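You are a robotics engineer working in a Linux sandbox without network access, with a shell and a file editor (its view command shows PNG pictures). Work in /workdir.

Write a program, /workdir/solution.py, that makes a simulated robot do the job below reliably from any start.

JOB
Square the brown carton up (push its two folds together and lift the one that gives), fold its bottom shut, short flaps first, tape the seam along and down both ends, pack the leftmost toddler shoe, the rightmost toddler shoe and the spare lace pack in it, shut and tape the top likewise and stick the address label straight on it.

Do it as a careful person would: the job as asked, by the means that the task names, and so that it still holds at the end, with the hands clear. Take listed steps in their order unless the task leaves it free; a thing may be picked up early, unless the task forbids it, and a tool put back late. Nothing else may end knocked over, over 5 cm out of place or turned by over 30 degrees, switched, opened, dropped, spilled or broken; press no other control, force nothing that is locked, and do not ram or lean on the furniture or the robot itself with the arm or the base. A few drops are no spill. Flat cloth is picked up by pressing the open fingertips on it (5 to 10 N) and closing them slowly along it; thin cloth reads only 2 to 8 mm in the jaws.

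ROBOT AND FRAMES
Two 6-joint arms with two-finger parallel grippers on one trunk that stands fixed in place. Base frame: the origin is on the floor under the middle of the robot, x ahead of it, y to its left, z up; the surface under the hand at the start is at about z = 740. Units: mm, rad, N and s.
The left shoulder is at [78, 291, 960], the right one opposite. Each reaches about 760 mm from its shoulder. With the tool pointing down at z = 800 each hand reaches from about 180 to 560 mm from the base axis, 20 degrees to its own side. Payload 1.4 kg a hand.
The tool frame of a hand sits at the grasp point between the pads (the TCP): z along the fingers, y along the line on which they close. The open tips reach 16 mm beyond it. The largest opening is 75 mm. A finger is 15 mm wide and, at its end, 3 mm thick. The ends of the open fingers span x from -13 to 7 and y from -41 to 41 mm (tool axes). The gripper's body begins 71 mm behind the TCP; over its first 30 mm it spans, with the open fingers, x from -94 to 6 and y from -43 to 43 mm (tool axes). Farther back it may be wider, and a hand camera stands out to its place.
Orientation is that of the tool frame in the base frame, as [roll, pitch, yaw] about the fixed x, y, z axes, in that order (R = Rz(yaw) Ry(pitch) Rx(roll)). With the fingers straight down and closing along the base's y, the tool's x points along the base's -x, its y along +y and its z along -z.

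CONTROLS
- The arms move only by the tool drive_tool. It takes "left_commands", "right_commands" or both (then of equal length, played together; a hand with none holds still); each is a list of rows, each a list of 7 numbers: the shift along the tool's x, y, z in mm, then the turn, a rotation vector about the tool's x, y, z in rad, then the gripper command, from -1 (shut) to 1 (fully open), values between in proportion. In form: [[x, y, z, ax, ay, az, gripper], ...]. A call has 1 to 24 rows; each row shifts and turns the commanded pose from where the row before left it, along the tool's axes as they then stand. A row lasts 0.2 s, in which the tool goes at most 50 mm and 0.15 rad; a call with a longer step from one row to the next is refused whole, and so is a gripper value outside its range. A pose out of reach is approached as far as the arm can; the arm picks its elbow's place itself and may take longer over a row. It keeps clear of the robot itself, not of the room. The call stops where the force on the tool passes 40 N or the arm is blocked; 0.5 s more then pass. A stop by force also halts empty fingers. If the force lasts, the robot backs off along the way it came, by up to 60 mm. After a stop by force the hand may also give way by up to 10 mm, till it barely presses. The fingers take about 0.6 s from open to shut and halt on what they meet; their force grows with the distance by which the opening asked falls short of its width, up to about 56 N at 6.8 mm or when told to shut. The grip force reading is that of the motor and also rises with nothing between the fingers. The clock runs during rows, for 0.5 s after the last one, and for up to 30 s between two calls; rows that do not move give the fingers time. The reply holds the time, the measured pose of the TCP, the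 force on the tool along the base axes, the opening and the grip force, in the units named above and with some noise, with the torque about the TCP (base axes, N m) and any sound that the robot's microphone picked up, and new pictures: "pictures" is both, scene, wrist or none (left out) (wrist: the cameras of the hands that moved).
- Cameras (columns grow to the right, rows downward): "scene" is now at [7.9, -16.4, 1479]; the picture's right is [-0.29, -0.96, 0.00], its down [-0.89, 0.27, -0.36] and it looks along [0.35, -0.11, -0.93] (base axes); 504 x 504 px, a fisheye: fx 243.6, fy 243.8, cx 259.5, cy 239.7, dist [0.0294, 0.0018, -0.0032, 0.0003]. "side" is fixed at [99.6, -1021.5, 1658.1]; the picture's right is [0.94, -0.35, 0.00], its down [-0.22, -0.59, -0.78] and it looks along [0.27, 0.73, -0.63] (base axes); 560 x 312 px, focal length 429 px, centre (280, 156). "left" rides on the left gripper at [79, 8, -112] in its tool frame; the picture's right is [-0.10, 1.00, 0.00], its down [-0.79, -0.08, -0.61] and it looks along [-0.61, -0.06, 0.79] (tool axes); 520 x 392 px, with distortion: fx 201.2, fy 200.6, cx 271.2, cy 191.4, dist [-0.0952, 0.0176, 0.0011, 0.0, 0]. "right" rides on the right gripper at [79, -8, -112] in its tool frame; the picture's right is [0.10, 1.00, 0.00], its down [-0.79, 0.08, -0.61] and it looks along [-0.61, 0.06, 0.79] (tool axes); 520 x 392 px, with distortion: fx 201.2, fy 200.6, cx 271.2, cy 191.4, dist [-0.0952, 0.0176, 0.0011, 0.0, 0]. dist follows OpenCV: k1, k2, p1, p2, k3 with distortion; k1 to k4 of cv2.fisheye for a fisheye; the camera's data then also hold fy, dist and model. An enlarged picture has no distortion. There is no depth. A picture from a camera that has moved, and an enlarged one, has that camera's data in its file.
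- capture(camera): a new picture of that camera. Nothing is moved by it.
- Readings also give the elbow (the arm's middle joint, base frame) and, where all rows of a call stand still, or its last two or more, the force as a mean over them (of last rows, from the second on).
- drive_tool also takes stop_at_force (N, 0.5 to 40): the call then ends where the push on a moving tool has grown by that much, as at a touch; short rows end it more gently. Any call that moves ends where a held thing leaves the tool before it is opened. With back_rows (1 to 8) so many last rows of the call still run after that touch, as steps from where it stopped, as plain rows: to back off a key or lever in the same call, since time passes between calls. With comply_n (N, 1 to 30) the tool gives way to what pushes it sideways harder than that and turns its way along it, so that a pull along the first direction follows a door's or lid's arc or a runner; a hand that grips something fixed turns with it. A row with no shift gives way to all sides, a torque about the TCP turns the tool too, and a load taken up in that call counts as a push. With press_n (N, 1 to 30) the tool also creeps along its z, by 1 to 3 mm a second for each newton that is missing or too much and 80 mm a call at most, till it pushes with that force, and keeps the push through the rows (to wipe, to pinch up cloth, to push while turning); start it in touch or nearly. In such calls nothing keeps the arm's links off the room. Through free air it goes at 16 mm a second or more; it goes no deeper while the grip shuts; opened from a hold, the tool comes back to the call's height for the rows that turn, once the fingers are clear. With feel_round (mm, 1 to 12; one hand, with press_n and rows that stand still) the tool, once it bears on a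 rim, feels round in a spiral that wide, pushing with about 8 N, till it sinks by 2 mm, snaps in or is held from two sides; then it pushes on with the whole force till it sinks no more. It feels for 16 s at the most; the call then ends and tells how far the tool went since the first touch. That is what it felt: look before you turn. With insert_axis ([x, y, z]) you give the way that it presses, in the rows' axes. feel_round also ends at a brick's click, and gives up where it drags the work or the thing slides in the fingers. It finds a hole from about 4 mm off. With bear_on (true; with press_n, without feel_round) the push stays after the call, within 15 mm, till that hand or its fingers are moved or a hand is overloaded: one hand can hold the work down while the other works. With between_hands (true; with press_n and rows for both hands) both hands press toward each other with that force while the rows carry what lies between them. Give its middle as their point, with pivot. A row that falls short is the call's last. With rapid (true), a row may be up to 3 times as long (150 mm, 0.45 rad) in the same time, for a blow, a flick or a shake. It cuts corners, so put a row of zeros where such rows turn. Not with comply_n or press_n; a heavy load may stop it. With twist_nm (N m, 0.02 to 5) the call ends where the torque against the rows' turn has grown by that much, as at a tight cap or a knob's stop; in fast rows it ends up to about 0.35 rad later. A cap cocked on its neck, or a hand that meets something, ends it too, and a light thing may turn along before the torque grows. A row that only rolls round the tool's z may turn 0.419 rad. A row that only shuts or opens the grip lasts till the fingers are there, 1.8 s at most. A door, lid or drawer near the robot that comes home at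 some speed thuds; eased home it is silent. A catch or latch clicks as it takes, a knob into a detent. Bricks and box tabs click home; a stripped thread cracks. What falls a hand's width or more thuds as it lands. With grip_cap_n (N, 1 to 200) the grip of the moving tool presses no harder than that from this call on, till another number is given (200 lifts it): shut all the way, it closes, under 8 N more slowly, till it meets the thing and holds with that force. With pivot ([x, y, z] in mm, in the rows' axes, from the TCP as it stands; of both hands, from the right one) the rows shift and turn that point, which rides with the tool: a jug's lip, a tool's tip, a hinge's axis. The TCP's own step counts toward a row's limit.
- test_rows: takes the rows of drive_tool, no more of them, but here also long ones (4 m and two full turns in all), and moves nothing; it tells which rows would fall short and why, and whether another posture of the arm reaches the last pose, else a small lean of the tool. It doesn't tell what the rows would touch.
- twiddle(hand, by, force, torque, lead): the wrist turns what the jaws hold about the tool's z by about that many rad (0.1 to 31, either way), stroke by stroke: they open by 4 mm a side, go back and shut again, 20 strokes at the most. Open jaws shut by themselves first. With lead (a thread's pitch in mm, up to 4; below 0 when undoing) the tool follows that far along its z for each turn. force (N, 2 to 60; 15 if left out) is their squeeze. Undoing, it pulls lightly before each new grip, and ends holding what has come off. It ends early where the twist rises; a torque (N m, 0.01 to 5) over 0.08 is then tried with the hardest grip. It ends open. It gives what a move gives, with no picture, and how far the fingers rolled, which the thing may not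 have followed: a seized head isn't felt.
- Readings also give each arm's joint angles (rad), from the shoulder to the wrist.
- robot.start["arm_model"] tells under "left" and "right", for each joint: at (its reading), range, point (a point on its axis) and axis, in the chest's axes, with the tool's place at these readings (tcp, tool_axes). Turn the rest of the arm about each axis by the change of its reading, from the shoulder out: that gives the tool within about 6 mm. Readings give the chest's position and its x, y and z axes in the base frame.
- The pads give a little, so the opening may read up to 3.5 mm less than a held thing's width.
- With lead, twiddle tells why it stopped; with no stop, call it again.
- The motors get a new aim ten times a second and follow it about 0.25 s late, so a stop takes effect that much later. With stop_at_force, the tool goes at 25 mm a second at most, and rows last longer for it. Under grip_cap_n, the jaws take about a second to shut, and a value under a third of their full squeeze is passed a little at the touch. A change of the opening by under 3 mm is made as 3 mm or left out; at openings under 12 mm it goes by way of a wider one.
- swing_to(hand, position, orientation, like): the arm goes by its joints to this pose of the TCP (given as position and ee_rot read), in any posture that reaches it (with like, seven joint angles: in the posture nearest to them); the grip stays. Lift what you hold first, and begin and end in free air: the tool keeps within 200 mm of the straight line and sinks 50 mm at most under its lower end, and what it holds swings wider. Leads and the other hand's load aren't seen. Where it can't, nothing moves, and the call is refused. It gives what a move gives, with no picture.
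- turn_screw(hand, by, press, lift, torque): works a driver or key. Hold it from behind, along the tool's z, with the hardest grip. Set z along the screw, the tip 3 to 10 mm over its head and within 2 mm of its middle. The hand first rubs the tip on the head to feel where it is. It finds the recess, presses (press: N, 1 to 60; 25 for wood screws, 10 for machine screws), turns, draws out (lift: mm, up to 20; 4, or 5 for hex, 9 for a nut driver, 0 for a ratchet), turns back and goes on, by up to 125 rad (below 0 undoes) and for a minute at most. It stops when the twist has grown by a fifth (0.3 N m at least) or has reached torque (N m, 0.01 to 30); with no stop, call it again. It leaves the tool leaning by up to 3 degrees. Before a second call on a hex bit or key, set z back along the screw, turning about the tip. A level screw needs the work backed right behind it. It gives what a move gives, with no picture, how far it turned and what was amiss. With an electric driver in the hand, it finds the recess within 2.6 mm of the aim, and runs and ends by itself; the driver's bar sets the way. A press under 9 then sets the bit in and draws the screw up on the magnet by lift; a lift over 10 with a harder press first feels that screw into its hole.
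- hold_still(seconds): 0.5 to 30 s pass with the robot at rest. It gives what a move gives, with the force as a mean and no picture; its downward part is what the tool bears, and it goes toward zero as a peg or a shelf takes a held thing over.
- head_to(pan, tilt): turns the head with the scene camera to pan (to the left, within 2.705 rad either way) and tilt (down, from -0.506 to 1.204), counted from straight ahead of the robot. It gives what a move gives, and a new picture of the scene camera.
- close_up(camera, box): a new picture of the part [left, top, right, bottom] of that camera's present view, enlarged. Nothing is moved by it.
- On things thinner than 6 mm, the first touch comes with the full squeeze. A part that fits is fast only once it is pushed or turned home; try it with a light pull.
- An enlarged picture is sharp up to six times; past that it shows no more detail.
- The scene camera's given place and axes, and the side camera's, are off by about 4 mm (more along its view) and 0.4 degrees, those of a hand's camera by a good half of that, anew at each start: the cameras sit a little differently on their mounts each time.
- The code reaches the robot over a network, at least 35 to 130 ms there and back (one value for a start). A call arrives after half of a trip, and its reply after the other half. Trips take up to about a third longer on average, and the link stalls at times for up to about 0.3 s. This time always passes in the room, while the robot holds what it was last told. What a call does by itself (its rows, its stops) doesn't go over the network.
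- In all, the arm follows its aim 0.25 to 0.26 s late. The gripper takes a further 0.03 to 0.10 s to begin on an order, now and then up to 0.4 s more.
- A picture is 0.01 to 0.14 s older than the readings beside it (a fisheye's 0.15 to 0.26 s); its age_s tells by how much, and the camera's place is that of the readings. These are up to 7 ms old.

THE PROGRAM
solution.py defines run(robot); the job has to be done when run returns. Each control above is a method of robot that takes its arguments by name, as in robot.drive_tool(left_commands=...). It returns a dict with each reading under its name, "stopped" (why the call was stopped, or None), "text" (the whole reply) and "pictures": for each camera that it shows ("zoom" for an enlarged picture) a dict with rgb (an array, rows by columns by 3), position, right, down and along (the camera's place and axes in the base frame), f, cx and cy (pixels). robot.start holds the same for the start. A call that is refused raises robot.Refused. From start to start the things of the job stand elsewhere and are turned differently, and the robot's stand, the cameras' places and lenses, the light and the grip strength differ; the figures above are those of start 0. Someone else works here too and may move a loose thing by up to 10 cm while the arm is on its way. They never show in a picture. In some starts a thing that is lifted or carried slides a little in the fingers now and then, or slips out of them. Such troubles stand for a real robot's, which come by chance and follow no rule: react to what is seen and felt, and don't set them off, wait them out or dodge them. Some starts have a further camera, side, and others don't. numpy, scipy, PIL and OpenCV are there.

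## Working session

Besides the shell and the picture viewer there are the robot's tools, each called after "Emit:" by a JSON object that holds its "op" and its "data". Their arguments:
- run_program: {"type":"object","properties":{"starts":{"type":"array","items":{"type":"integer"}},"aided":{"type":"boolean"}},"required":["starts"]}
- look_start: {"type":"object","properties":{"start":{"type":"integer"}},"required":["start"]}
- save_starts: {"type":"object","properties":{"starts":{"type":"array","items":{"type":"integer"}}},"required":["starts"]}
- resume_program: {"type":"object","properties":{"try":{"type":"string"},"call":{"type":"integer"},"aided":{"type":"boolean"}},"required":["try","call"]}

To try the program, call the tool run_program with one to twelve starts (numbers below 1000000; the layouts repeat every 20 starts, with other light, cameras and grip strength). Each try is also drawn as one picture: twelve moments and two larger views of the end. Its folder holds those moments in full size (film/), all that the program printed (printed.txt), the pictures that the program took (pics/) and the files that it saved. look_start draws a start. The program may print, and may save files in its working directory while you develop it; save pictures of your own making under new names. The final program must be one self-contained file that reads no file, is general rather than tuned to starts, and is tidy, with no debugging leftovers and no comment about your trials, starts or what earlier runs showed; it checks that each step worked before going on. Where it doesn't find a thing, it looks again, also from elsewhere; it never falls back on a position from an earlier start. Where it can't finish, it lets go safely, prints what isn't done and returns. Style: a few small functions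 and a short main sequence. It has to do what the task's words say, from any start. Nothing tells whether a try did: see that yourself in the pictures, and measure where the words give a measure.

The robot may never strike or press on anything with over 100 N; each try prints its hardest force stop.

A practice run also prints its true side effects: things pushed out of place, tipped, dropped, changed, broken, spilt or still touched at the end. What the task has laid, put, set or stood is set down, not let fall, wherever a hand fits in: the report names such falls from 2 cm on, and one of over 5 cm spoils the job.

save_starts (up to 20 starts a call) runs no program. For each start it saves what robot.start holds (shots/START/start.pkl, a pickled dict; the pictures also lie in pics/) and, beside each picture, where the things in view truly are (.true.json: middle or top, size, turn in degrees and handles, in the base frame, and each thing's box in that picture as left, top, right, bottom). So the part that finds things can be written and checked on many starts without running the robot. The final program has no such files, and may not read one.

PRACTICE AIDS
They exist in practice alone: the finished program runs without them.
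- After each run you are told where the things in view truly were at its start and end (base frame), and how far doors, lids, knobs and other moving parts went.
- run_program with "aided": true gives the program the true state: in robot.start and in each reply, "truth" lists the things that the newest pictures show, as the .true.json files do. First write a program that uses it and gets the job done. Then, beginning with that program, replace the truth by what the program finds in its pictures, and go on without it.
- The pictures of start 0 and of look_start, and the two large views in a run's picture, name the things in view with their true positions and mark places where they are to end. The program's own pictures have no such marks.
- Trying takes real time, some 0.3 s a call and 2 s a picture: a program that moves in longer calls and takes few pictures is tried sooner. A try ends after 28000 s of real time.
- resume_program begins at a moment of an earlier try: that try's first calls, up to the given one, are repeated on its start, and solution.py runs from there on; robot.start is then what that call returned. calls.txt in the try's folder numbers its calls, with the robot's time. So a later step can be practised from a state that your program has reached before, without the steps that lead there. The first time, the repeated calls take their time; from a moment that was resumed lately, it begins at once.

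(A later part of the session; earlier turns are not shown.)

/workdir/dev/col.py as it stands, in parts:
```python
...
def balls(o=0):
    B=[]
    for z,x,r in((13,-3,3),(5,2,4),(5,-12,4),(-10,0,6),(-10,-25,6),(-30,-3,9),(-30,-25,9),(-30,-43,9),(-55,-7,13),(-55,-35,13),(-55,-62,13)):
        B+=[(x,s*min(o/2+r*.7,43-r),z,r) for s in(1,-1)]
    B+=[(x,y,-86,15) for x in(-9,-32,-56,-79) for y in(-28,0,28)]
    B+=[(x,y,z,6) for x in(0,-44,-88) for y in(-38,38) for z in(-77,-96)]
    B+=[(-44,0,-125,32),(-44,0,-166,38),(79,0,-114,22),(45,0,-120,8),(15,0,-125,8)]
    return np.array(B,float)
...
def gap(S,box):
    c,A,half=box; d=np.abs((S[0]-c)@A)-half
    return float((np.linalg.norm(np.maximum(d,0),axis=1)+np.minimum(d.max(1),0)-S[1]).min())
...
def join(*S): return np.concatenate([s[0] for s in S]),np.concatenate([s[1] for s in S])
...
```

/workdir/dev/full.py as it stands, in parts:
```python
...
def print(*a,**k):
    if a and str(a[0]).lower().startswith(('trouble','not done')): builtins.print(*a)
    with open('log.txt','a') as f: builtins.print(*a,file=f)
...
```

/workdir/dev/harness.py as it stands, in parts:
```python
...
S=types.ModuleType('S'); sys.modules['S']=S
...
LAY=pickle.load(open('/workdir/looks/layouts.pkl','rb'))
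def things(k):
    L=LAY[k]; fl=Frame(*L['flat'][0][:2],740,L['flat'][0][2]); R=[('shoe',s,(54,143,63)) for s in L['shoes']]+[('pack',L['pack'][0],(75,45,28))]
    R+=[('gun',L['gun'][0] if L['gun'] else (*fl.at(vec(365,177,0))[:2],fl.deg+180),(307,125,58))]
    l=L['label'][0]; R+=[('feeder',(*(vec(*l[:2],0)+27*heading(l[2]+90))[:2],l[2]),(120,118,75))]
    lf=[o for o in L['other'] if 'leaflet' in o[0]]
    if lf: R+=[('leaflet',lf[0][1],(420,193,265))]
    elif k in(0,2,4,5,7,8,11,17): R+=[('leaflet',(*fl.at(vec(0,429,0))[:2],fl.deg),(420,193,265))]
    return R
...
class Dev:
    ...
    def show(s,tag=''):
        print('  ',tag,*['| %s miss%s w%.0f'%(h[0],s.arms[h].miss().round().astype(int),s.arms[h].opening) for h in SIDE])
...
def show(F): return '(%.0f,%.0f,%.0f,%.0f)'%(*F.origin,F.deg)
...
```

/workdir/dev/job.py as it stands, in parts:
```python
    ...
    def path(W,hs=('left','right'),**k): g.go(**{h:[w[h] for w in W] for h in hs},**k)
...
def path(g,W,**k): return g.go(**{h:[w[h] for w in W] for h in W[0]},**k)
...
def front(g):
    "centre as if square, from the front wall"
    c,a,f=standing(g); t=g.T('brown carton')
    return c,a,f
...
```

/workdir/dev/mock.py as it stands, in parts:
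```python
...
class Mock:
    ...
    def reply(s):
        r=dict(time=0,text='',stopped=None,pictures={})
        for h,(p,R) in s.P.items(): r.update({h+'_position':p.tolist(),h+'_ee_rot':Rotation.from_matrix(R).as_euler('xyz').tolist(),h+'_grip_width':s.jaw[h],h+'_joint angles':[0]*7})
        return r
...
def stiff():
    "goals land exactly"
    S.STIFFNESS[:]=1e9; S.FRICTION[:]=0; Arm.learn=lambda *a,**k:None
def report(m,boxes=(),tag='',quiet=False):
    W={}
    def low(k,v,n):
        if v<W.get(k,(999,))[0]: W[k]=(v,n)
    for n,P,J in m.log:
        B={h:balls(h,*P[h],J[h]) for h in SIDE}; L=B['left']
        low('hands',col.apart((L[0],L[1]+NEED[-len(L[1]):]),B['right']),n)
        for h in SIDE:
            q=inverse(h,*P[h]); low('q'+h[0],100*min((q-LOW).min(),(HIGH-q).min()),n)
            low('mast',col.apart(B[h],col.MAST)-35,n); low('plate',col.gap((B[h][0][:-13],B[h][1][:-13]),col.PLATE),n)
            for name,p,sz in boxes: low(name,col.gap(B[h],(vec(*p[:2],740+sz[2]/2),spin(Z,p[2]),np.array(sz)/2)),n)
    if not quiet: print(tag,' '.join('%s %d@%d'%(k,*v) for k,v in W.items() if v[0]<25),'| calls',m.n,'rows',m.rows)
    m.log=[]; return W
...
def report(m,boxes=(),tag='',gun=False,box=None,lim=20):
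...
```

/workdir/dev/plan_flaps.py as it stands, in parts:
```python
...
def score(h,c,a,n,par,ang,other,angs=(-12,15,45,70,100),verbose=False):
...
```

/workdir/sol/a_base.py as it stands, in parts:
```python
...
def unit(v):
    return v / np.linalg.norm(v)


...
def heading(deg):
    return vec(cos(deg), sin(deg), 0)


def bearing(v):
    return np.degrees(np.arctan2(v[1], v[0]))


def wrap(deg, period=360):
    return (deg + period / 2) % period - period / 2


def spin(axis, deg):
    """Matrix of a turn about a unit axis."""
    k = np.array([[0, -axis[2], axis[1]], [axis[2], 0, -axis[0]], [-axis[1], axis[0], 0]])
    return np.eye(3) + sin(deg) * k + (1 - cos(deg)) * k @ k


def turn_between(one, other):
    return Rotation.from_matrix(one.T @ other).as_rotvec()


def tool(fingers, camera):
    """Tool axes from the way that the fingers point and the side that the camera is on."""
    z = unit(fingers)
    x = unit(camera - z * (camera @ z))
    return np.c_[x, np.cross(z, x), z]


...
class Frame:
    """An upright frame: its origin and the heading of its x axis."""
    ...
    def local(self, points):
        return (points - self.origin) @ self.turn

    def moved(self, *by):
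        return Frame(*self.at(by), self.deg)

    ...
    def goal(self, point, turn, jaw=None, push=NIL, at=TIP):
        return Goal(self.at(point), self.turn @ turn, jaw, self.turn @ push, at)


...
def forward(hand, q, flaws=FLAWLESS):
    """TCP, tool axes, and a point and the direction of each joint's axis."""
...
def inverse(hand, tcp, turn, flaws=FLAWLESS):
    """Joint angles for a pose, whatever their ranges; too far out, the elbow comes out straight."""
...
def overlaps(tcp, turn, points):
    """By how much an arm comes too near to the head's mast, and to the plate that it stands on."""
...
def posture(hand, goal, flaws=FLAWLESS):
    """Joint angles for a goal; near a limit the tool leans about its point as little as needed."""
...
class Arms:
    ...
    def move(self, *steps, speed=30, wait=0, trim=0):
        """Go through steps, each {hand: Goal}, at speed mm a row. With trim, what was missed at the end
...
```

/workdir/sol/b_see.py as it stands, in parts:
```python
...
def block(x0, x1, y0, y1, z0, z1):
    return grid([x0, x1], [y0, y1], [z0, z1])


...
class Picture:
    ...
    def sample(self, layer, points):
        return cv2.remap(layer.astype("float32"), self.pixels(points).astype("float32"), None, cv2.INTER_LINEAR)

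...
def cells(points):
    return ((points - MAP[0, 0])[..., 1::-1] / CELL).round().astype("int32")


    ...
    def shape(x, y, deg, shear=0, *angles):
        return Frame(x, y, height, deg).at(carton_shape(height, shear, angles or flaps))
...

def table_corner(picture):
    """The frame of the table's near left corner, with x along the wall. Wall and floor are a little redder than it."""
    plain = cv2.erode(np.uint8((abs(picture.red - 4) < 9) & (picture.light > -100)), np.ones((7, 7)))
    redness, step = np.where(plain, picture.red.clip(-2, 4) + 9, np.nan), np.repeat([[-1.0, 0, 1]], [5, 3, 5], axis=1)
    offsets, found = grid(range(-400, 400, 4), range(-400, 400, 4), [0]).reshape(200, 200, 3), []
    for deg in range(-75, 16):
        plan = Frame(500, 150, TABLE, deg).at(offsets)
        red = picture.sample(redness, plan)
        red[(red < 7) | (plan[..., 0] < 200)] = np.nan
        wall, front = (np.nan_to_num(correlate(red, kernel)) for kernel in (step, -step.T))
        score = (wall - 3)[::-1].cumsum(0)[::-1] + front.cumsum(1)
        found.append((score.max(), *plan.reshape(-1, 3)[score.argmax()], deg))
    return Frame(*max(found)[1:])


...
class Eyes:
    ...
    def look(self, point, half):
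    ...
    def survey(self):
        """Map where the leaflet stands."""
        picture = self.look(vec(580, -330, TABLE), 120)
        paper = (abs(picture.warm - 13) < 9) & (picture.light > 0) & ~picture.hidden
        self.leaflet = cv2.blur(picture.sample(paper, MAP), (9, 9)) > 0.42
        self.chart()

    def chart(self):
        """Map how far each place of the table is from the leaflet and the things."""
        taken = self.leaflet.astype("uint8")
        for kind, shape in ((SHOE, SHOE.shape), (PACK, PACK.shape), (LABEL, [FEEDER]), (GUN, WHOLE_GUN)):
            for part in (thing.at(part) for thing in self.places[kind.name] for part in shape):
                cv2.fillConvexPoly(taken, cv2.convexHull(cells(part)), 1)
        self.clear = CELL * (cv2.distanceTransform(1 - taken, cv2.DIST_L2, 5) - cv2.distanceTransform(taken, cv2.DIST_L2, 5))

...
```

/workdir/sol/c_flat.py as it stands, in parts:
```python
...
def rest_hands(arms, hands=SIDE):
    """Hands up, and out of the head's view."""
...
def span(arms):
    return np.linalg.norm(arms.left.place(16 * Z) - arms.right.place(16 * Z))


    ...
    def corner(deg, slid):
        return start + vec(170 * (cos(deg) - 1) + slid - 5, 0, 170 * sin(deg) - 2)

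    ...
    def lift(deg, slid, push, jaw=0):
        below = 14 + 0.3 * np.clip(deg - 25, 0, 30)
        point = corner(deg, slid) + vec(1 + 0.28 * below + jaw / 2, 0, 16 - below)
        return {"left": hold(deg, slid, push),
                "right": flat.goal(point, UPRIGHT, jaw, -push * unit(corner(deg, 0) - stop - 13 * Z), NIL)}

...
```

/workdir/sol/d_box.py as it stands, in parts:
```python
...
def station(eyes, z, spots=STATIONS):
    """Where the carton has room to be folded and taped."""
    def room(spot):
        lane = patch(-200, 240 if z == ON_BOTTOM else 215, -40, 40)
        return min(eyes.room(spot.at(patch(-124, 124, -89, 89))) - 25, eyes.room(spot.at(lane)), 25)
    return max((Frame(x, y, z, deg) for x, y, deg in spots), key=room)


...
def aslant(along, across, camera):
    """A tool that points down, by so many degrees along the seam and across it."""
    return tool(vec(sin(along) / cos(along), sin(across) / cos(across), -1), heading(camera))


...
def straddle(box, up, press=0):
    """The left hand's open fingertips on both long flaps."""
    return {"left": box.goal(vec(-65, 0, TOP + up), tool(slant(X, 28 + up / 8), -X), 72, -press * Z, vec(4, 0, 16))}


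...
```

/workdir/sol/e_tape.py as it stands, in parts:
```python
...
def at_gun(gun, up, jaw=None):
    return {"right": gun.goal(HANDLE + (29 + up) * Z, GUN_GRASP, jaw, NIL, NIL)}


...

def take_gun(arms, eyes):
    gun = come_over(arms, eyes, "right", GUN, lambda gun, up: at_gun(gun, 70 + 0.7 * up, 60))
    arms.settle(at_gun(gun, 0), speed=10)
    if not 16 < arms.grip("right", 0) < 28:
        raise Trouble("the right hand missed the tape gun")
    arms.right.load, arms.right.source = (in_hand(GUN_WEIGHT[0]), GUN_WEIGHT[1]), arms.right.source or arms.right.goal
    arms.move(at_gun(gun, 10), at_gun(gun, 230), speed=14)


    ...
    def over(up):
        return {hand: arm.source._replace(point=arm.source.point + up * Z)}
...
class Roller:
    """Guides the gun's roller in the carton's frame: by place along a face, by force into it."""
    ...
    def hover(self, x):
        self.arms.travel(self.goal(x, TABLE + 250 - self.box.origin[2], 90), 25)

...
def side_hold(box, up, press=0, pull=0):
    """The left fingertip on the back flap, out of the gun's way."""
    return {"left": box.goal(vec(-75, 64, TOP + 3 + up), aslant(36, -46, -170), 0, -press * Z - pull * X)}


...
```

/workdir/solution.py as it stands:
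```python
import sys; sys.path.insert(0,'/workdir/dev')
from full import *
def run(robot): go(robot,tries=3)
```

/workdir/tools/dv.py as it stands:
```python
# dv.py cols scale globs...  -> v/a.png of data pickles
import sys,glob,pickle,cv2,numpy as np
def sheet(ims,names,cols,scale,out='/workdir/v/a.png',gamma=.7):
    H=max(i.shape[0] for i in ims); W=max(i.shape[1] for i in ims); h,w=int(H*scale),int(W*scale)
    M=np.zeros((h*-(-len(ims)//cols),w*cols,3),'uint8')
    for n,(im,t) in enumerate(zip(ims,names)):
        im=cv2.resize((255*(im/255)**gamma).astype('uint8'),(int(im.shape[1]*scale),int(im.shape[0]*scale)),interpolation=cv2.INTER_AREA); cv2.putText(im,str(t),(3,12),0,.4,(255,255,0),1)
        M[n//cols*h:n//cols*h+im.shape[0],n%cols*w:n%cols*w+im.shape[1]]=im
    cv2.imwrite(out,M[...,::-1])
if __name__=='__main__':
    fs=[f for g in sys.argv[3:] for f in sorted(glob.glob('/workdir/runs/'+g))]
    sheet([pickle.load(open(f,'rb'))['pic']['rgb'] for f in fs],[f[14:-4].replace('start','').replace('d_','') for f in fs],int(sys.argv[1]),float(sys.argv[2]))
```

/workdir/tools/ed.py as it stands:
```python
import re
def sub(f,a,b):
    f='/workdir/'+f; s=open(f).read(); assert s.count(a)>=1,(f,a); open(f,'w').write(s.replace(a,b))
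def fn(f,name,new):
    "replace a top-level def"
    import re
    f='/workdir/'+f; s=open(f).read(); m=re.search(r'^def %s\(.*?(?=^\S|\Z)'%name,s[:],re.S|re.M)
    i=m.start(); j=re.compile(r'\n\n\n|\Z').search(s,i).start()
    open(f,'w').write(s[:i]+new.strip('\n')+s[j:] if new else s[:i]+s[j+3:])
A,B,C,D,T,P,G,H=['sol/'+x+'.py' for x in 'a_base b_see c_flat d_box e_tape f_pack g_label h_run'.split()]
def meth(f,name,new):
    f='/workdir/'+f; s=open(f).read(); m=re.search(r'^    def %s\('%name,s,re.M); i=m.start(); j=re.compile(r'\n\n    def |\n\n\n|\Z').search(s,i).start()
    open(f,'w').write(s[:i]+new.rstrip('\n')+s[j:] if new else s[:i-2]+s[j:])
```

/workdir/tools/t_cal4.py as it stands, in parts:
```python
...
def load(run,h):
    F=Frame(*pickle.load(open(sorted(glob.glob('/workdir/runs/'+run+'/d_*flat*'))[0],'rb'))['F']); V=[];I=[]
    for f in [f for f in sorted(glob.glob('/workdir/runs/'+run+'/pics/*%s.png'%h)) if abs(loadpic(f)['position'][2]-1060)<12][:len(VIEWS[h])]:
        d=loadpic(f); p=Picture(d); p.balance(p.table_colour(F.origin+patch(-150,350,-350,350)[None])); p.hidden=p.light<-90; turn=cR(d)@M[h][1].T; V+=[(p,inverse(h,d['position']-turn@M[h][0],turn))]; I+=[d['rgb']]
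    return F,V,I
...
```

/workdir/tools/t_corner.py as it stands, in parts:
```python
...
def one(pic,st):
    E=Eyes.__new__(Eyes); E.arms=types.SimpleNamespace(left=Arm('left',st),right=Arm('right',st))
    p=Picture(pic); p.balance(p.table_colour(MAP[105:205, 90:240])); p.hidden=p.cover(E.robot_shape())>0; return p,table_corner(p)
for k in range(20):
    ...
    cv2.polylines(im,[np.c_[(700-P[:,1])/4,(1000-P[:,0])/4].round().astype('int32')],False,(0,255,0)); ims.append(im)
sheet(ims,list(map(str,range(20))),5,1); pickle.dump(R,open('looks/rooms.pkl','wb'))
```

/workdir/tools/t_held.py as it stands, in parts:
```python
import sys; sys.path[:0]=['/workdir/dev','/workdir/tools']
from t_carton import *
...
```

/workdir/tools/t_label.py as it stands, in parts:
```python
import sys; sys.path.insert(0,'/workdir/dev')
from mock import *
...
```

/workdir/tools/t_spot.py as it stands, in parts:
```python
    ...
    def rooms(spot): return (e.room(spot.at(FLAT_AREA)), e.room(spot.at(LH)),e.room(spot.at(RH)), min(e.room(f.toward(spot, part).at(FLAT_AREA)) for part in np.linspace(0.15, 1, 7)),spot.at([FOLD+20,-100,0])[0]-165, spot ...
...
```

View /workdir/v/a.png

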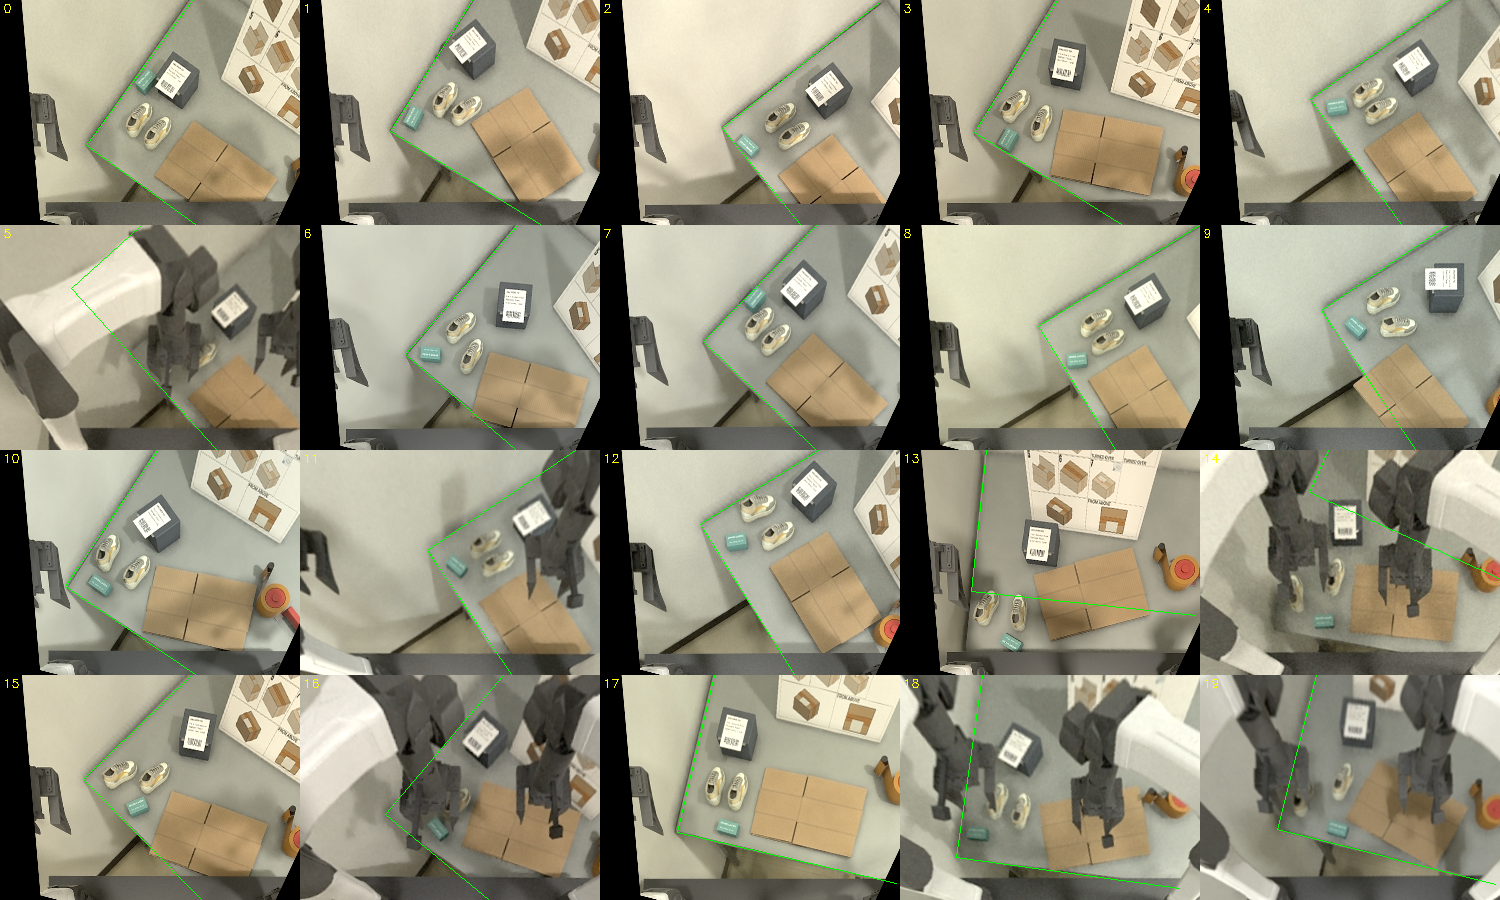

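```bash
cd /workdir; tools/e <<'E'
sub(B,'def table_corner(picture):','def table_corner(picture, things):')
sub(B,'''        plan = Frame(500, 150, TABLE, deg).at(offsets)
''','''        middle = Frame(500, 150, TABLE, deg)
        plan = middle.at(offsets)
''')
sub(B,'''+ front.cumsum(1)
''','''+ front.cumsum(1)
        score[offsets[..., 0] > middle.local(things)[:, 0].min() - 25] = 0
''')
sub('tools/t_corner.py','table_corner(p)',"table_corner(p,np.array([(*t[1][:2],740) for t in things(k)[:3]]))")
sub('tools/t_corner.py','; pickle.dump(R',"; R[5]=(548,190,740,-49); R[14]=(290,415,740,-11); R[16]=(415,315,740,-40); pickle.dump(R")
E
python3 tools/t_corner.py | sed -n '6p;14,15p;17p'; cat > /tmp/a.py <<'E'
import sys; sys.path.insert(0,'dev')
from full import *
R=pickle.load(open('looks/rooms.pkl','rb'))
for k in range(20):
    lf=[t for t in things(k) if t[0]=='leaflet']
    if lf: print(k,Frame(*R[k]).local(vec(*lf[0][1][:2],740))[:2].round(),lf[0][1][2]+90-R[k][3],end='; ')
print()
for f in sorted(glob.glob('runs/097_start113/d_1*spy*')):
    tcp,turn,_=pickle.load(open(f,'rb'))['arms']['left']; q=inverse('left',tcp,turn); J=forward('left',q)[2]; print(q,Frame(*R[13]).local(J)[2:5].round().tolist())
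h=open('runs/097_start112/ck_8roll_flap.pkl','rb'); pickle.load(h); n,L,Rr,e,v=pickle.load(h); gun=e['places']['tape gun'][0]; print(show(gun),Rr.flaws)
for up in(175,70,0):
    q=posture('right',at_gun(gun,up)['right'],Rr.flaws); tcp,turn,J,_=forward('right',q); print(up,q,tcp.round(),J[2:5].round().tolist(),(tcp+HAND_CORNERS@turn.T).round().tolist())
E
python3 /tmp/a.py; sed -n 194,200p runs/097_start112/calls.txt
```

```text
lint done
5 (749,417,-48)
13 (192,171,5) (119,-164,-10)
14 (318,469,-22)
16 (444,358,-40)
0 [ 621. -496.] 0.0; 2 [ 614. -503.] -2.0; 4 [ 621. -513.] -1.0; 5 [ 584. -535.] 0.0; 6 [ 572. -550.] -14.0; 7 [ 612. -507.] -1.0; 8 [ 615. -492.] -1.0; 11 [ 613. -499.] -1.0; 12 [ 637. -494.] -2.0; 16 [ 592. -385.] 0.0; 17 [ 624. -495.] 0.0; 
[ 0.9 -0.7  2.2  1.   1.9 -0.2] [[-247.0, 542.0, 428.0], [-63.0, 380.0, 488.0], [-32.0, 352.0, 427.0]]
[ 1.  -0.6  1.7  1.5  1.9 -0.1] [[-231.0, 538.0, 438.0], [-95.0, 403.0, 601.0], [-66.0, 375.0, 539.0]]
[ 1.  -0.7  1.5  1.5  2.   0.1] [[-240.0, 556.0, 424.0], [-149.0, 458.0, 637.0], [-113.0, 419.0, 586.0]]
[-3.  -0.4  1.4 -3.1  1.9  2.7] [[-61.0, 452.0, 465.0], [-246.0, 440.0, 637.0], [-180.0, 445.0, 604.0]]
(234,-456,740,11) [  1.3   0.9   0.2  -3.7   0.5   1.6 -15.8 -13.3  -8.6   0.8  -2.3]
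175 [-1.1 -0.3  2.2  1.3  1.5  1.8] [ 194. -458.  949.] [[36.0, -251.0, 1213.0], [146.0, -476.0, 1187.0], [146.0, -474.0, 1113.0]] [[268.0, -449.0, 1066.0], [96.0, -441.0, 1032.0], [110.0, -517.0, 1029.0], [186.0, -423.0, 1036.0], [201.0, -500.0, 1033.0]]
70 [-1.1 -0.1  2.5  0.8  1.5  1.8] [ 191. -461.  844.] [[55.0, -289.0, 1222.0], [143.0, -479.0, 1082.0], [142.0, -477.0, 1008.0]] [[265.0, -452.0, 961.0], [93.0, -444.0, 927.0], [107.0, -520.0, 924.0], [183.0, -427.0, 931.0], [197.0, -503.0, 928.0]]
0 [-1.2  0.1  2.6  0.4  1.5  1.8] [ 189. -463.  774.] [[84.0, -353.0, 1221.0], [141.0, -481.0, 1012.0], [140.0, -479.0, 938.0]] [[263.0, -454.0, 891.0], [90.0, -446.0, 857.0], [105.0, -522.0, 854.0], [181.0, -429.0, 861.0], [195.0, -505.0, 858.0]]
194 380.6 s drive_tool
195 380.7 s close_up
196 384.4 s drive_tool
197 386.2 s drive_tool
198 386.2 s close_up
199 387.0 s drive_tool
200 388.4 s drive_tool
```

```bash
cd /workdir; tools/e <<'E'
sub(B,'''        score[offsets[..., 0] > middle.local(things)[:, 0].min() - 25] = 0
''','''        for thing in middle.local(things):
            score[(offsets[..., 0] > thing[0] - 25) | (offsets[..., 1] < thing[1] + 25)] = -np.inf
''')
E
python3 tools/t_corner.py | sed -n '14p'; cat > /tmp/a.py <<'E'
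import sys; sys.path.insert(0,'dev')
from full import *
import col
R=pickle.load(open('looks/rooms.pkl','rb'))
for f in sorted(glob.glob('runs/097_start113/d_1*spy*'))[:3]:
    tcp,turn,_=pickle.load(open(f,'rb'))['arms']['left']; q=inverse('left',tcp,turn); J=forward('left',q)[2]; print(q,J[2].round(),Frame(*R[13]).local(J)[2:5].round().tolist())
h=open('runs/097_start112/ck_8roll_flap.pkl','rb'); pickle.load(h); n,L,Rr,e,v=pickle.load(h); gun=e['places']['tape gun'][0]
for up in(100,83,70,40,0):
    q=posture('right',at_gun(gun,up)['right'],Rr.flaws); tcp,turn,J,_=forward('right',q); B=col.balls(60); print(up,[round(col.gap((tcp+B[:,:3]@turn.T,B[:,3]),(vec(45,0,860-t),np.eye(3),vec(120,430,t)))) for t in(8,25)])
E
python3 /tmp/a.py
```

```text
lint done
13 (210,453,-6) (212,437,-6)
[ 0.9  -0.67  2.23  0.98  1.89 -0.2 ] [ -29.  412. 1168.] [[-238.0, -51.0, 428.0], [-66.0, -225.0, 488.0], [-37.0, -255.0, 427.0]]
[ 0.95 -0.6   1.71  1.45  1.92 -0.05] [ -15.  406. 1178.] [[-223.0, -55.0, 438.0], [-96.0, -200.0, 601.0], [-69.0, -230.0, 539.0]]
[ 1.   -0.69  1.49  1.54  1.99  0.05] [ -20.  424. 1164.] [[-230.0, -37.0, 424.0], [-146.0, -142.0, 637.0], [-113.0, -183.0, 586.0]]
100 [9, 9]
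83 [1, 1]
70 [-3, -3]
40 [-4, -4]
0 [-2, -2]
```

```bash
cd /workdir; tools/e <<'E'
sub(A,'''HANGING = ''','''WALLS = []        # frames of the walls that have been seen; the room lies to the right of their x axes
HANGING = ''')
fn(A,'overlaps','''def overlaps(tcp, turn, points):
    """By how much an arm comes too near to the head's mast, the plate that it stands on, and the walls."""
    links = np.r_[np.linspace(points[2], points[3], 5), points[4:5]]
    balls, radii = np.r_[points[2:5], tcp + HAND_CORNERS @ turn.T], vec(80, 55, 52, 33, 17, 17, 17, 17)
    beyond = np.c_[balls[:, 0], abs(balls[:, 1]), balls[:, 2]] - PLATE_CORNER
    gaps = np.linalg.norm(beyond.clip(0), axis=1) + beyond.max(1).clip(None, 0) - radii
    return vec(101 - np.hypot(links[:, 0] + 35, links[:, 1]).min(), -gaps.min(),
               *[(wall.local(balls)[:, 1] + radii).max() for wall in WALLS]).clip(0)
''')
meth(B,'survey','''    def survey(self):
        """Find where the table ends and where the leaflet stands."""
        things = np.array([thing.origin for kind in (SHOE, PACK, LABEL) for thing in self.places[kind.name]])
        self.corner = table_corner(self.look(vec(480, 100, TABLE), 115), things)
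        print("   corner", *self.corner.origin.round(), self.corner.deg)
        WALLS[:] = [self.corner]
        picture = self.look(vec(580, -330, TABLE), 120)
        paper = (abs(picture.warm - 13) < 9) & (picture.light > 0) & ~picture.hidden
        self.leaflet = cv2.blur(picture.sample(paper, MAP), (9, 9)) > 0.42
        self.chart()
''')
sub(B,'self.leaflet = self.clear','self.corner = self.leaflet = self.clear')
sub(B,'''    def carton(self, flaps''','''    def support(self, points):
        """How far points are from the table's front edge."""
        return self.corner.local(points)[..., 0].min()

    def carton(self, flaps''')
sub(C,'''spot.origin[0] - 302,
''','''spot.origin[0] - 302,
                 eyes.support(spot.at(vec(-FOLD - 15, 0, 0))) + 5,
''')
sub(C,'''    for most in (16.5, 18.5, 20.5):''','''    for most in (16.5, 18.5, 20.5, 23):''')
sub(C,'''    if not 10 < width - span(arms) < 42:
''','''    if not 10 < width - span(arms) < 42:
        arms.move(lift(0, 0, 5), speed=6)
''')
sub(D,'''corners[:, 0].min() - 140, 65)''','''corners[:, 0].min() - 140, eyes.support(corners) + 65, 65)''')
fn(T,'at_gun','''def at_gun(gun, up, jaw=None):
    """The right hand at the gun's handle; close to the robot's plate it comes in aslant."""
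    gap = np.linalg.norm((abs(gun.at(HANDLE)) - PLATE_CORNER).clip(0))
    away = spin(X, np.interp(gap, [55, 95], [14, 0]))
    return {"right": gun.goal(HANDLE + 29 * Z + away @ Z * up, away @ GUN_GRASP, jaw, NIL, NIL)}
''')
sub(T,'point=arm.source.point + up * Z)','point=arm.source.point - up * arm.source.turn[:, 2])')
sub(T,'over(230 if hand == "right" else 150)','over(230)')
E
cat > tools/t_all.py <<'E'
"all steps on an ideal robot: leans and clearances. t_all.py steps|all layouts"
import sys; sys.path.insert(0,'/workdir/dev')
from mock import *
import io,contextlib
ROOMS=pickle.load(open('/workdir/looks/rooms.pkl','rb'))
_aim=Arm.aim; worst={}
def aim(s,g):
    r=_aim(s,g); tcp,turn=forward(s.hand,s.wish)[:2]; worst[s.hand[0]]=max(worst.get(s.hand[0],(0,)),(round(np.degrees(np.linalg.norm(turn_between(g.turn,turn)))),m.n-n0)); return r
Arm.aim=aim
stiff(); S.print=S.log=lambda *a,**k:None; Arm.strain=lambda s:NIL
def grip(s,h,j,most=200):
    s[h].jaw=j if j else 45 if most<99 else 22 if sys._getframe(1).f_code.co_name=='take_gun' else 3; s.move({h:s[h].goal._replace(jaw=None)}); return s[h].jaw
Arms.grip=grip
class ME(Eyes):
    def __init__(s,k):
        s.corner=Frame(*ROOMS[k]); WALLS[:]=[s.corner]; s.places={}; s.T=things(k); s.flaps=None
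        if not any(t[0]=='leaflet' for t in s.T): s.T.append(('leaflet',(*s.corner.at((560 if k==13 else 618,-500,0))[:2],s.corner.deg-90),(420,193,265)))
        def fr(p,o=0): u=bearing(vec(*p[:2],0)-SHOULDER['left']); return Frame(*p[:2],740,u+wrap(p[2]+o-u,180))
        D={n:p for n,p,_ in s.T}; L=LAY[k]
        s.places={SHOE.name:sorted([fr(p,90) for p in L['shoes']],key=lambda f:-f.origin[1]),PACK.name:[fr(D['pack'])],LABEL.name:[fr(L['label'][0],90)],GUN.name:[Frame(*D['gun'][:2],740,wrap(D['gun'][2]))],FLAT.name:[Frame(*L['flat'][0][:2],740,L['flat'][0][2])]}
        s.leaflet=np.zeros(MAP.shape[:2],'uint8'); cv2.fillConvexPoly(s.leaflet,cv2.convexHull(cells(Frame(*D['leaflet'][:2],740,D['leaflet'][2]).at(block(-210,210,-96,250,0,1)))),1); s.chart()
    def carton(s,f=None): s.flaps=f or s.flaps; s.box.shear=0; s.box.flaps=vec(*s.flaps); return s.box
    def carton_from(s,h): return s.box
    def peek(s,*a): return s
    def tape_on(s,p): return float(p is LANE)
    def find(s,*a): return [s.box.moved(0,-42,-TOP)]
S.look_for=lambda a,e,kind,n=1:e.places[kind.name][0]; S.locate=lambda e,kind,*a:e.places[kind.name]
_slide=S.slide_flat
def slide(a,f,end): _slide(a,f,end); e.places[FLAT.name]=[end]; notes.append(show(end))
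S.slide_flat=slide
_fetch=S.fetch
def fetch_(a,e,kind): _fetch(a,e,kind); P=e.places[kind.name]; P[0]=Frame(*P[0].origin+45*unit((SHOULDER['left']-P[0].origin)*[1,1,0]),P[0].deg); notes.append('fetch')
S.fetch=fetch_
_steer=S.steer
def steer_(a,e,side,deg,spots): 
    c=e.carton; n=[0]
    def c2(f=None):
        n[0]+=1
        if n[0]>2: e.box=station(e,e.box.origin[2],spots)
        return c()
    e.carton=c2; r=_steer(a,e,side,deg,spots); del e.carton; return r
S.steer=steer_
def seam(arms,e,box):
    R=Roller(arms,box); R.hover(125); arms.move(*[R.goal(*a) for a in ((165,95,92),(163,0,92),(135,0,92),(135,70,92),(60,65,88))]); arms.move(straddle(box,35),side_hold(box,35),side_hold(box,0))
    arms.move(*[R.goal(*a) for a in ((20,65,74),(-20,65,60),(-65,65,41),(-110,65,22),(-140,40,18),(-140,3,27),(-140,3,58),(-160,3,38),(-170,90,38,NIL,-35))],speed=15); R.hover(100); arms.move(side_hold(box,60))
S.tape_seam=seam
want=range(99) if sys.argv[1]=='all' else list(map(int,sys.argv[1].split(','))); said=set()
for k in map(int,sys.argv[2:]):
    m=Mock(); n0=0; e=ME(k); arms=Arms(m); e.arms=arms; rest_hands(arms)
    for i,(name,fn,*a) in enumerate(STEPS):
        if i>max(want): break
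        worst.clear(); notes=[]; n0=m.n; m.log=[]
        try:
            if i in(1,2):
                for *eye,side in VIEWS[a[0]]: arms.move({a[0]:Goal(vec(*eye),tool(vec(360,-170,TABLE)-eye,heading(side))@spin(Y,22),75,NIL,HAND_CORNERS[0])},speed=45)
                arms.move({a[0]:REST[a[0]]})
            elif i: fn(arms,e,*a)
        except Trouble as x: print(k,i,name,'TROUBLE',x); break
        if i not in want or not i: continue
        T=[t for t in e.T if not(t[0] in('shoe','pack') and i>=12 or t[0]=='gun' and 'tape' in name or t[0]=='feeder' and i==20)]
        with contextlib.redirect_stdout(io.StringIO()): W=report(m,T)
        o=' '.join(notes[-1:]+['%s %d@%d'%(n,*v) for n,v in W.items() if v[0]<(0 if n in('ql','qr','mast','plate','hands') else 10)]+['lean-%s %d@%d'%(h,*v) for h,v in worst.items() if v[0]>7])
        if o and (i,o) not in said: print('%d/%d'%(k,i),o,end=' | '); said.add((i,o))
    print()
E
(python3 tools/t_all.py all $(seq 0 9) > /tmp/o1 2>&1 &  python3 tools/t_all.py all $(seq 10 19) > /tmp/o2 2>&1; wait); cat /tmp/o1 /tmp/o2
```

```text
lint done
0/3 (316,-194,740,-90) l-shoe -11@21 r-gun 7@16 | 0 4 stand it bottom up TROUBLE the left hand missed the flap

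1/3 (388,-218,740,-90) l-shoe 0@2 r-gun -29@15 lean-l 9@0 | 1 4 stand it bottom up TROUBLE the left hand missed the flap

2/3 (316,-298,740,-90) l-shoe -14@24 r-leaflet -2@10 lean-r 10@27 | 2 4 stand it bottom up TROUBLE the left hand missed the flap

3/3 (332,-130,740,-90) l-shoe -8@17 r-gun -11@9 | 3 4 stand it bottom up TROUBLE the left hand missed the flap

4/3 (324,-234,740,-90) | 4 4 stand it bottom up TROUBLE the left hand missed the flap

5/3 (316,-330,740,-90) l-shoe -5@21 lean-l 9@12 lean-r 10@27 | 5 4 stand it bottom up TROUBLE the left hand missed the flap

6/3 (316,-234,740,-90) l-shoe -14@17 | 6 4 stand it bottom up TROUBLE the left hand missed the flap

7/3 (324,-210,740,-90) | 7 4 stand it bottom up TROUBLE the left hand missed the flap

8/3 (316,-330,740,-90) lean-l 9@12 lean-r 10@27 | 8 4 stand it bottom up TROUBLE the left hand missed the flap

9/3 (372,-210,740,-90) r-gun -20@16 | 9 4 stand it bottom up TROUBLE the left hand missed the flap

10/3 (316,-66,740,-90) r-gun -29@2 | 10 4 stand it bottom up TROUBLE the left hand missed the flap

11/3 (324,-290,740,-90) lean-r 10@27 | 11 4 stand it bottom up TROUBLE the left hand missed the flap

12/3 (388,-162,740,-90) r-gun -30@3 lean-l 14@0 | 12 4 stand it bottom up TROUBLE the left hand missed the flap

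13/3 (332,-122,740,-90) l-shoe -4@16 l-feeder -6@3 | 13 4 stand it bottom up TROUBLE the left hand missed the flap

14/3 (340,-162,740,-90) l-shoe -9@9 r-gun -29@3 | 14 4 stand it bottom up TROUBLE the left hand missed the flap

15/3 (324,-130,740,-90) r-gun -12@9 | 15 4 stand it bottom up TROUBLE the left hand missed the flap

16/3 (324,-194,740,-90) l-shoe -11@14 r-leaflet 3@3 | 16 4 stand it bottom up TROUBLE the left hand missed the flap

17/3 (396,-186,740,-90) l-shoe -4@9 r-gun -12@3 | 17 4 stand it bottom up TROUBLE the left hand missed the flap

18/3 (316,-98,740,-90) l-shoe -13@9 r-gun 6@10 | 18 4 stand it bottom up TROUBLE the left hand missed the flap

19/3 (396,-154,740,-90) l-shoe -6@14 l-pack 8@9 r-gun -24@9 | 19 4 stand it bottom up TROUBLE the left hand missed the flap
```

```bash
cd /workdir; sed -i "s/h+'_grip_width':s.jaw\[h\]/h+'_grip_width':max(s.jaw[h],3)/" dev/mock.py; python3 - <<'E'
import sys; sys.path.insert(0,'/workdir/tools')
from ed import *
sub('tools/t_all.py',"        s.leaflet=np","""        g=s.places[GUN.name][0]; s.T=[t for t in s.T if t[0]!='gun']+[('gun',(*g.at((x,y,0))[:2],g.deg+d),sz) for x,y,d,sz in((35,10,0,(88,88,56)),(35,10,45,(88,88,56)),(-89,-17,0,(128,22,44)),(115,-45,0,(76,34,56)))]
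        s.leaflet=np""")
sub('tools/t_all.py',"else 10)]","else -15 if 'shoe' in n else 8)]")
E
(python3 tools/t_all.py all $(seq 0 9) > /tmp/o1 2>&1 &  python3 tools/t_all.py all $(seq 10 19) > /tmp/o2 2>&1; wait); cat /tmp/o1 /tmp/o2 | sed 's/,740,-90//'
```

```text
0/3 (316,-194) | 0/14 l-feeder 7@2 | 
1/3 (388,-218) lean-l 9@0 | 1/10 lean-l 9@7 | 
2/3 (316,-298) r-leaflet -2@10 lean-r 10@27 | 2/10 lean-l 16@7 | 2/11 lean-r 16@0 | 
3/3 (332,-130) | 
4/3 (324,-234) | 4/12 lean-l 8@0 | 
5/3 (316,-330) lean-l 9@12 lean-r 10@27 | 5/9 lean-r 9@22 | 5/19 lean-r 9@29 | 
6/3 (316,-234) | 6/10 lean-l 11@7 | 6/14 lean-l 27@1 | 
7/3 (324,-210) | 
8/10 lean-l 14@7 | 8/20 lean-l 15@3 | 
9/3 (372,-210) | 9/12 fetch lean-l 10@0 | 9/13 lean-l 13@0 | 9/14 lean-l 12@0 | 9/20 lean-r 32@4 lean-l 11@9 | 
10/3 (316,-66) r-gun 2@9 | 
11/3 (324,-290) lean-r 10@27 | 11/10 lean-l 11@7 | 
12/3 (388,-162) lean-l 14@0 | 12/10 lean-l 9@7 | 12/12 fetch lean-l 23@0 | 12/13 lean-l 8@0 | 12/14 lean-l 13@0 | 12/17 lean-r 9@5 | 12/20 lean-l 11@9 | 
13/3 (332,-122) l-feeder -6@3 | 13/4 lean-l 19@0 | 13/9 lean-r 12@21 | 13/14 plate -2@2 lean-l 15@3 | 13/19 lean-r 12@28 | 
14/3 (340,-162) | 14/4 lean-l 9@0 | 14/9 lean-r 17@21 | 14/19 lean-r 17@28 | 
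15/3 (324,-130) | 
16/3 (324,-194) r-leaflet 3@3 | 16/12 lean-l 8@1 | 
17/3 (396,-186) | 17/9 lean-r 30@21 | 17/19 lean-r 30@28 | 
18/3 (316,-98) | 18/4 lean-l 12@0 | 18/9 lean-r 24@21 | 18/19 lean-r 24@28 | 
19/3 (396,-154) r-gun 0@9 | 
```

```bash
cd /workdir; ls runs/097_start108 | grep 'd_\(59\|6[012]\)'; python3 tools/dv.py 3 0.9 '097_start108/d_60*' '097_start108/d_61*' '097_start108/d_62[0-3]*'
```

```text
d_594_box.pkl
d_596_box.pkl
d_597_label.pkl
d_603_right.pkl
d_609_right.pkl
d_610_spy.pkl
d_612_spy.pkl
d_620_spy.pkl
d_626_spy.pkl
d_627_box.pkl
d_628_stucklabel.pkl
d_629_spy.pkl
```

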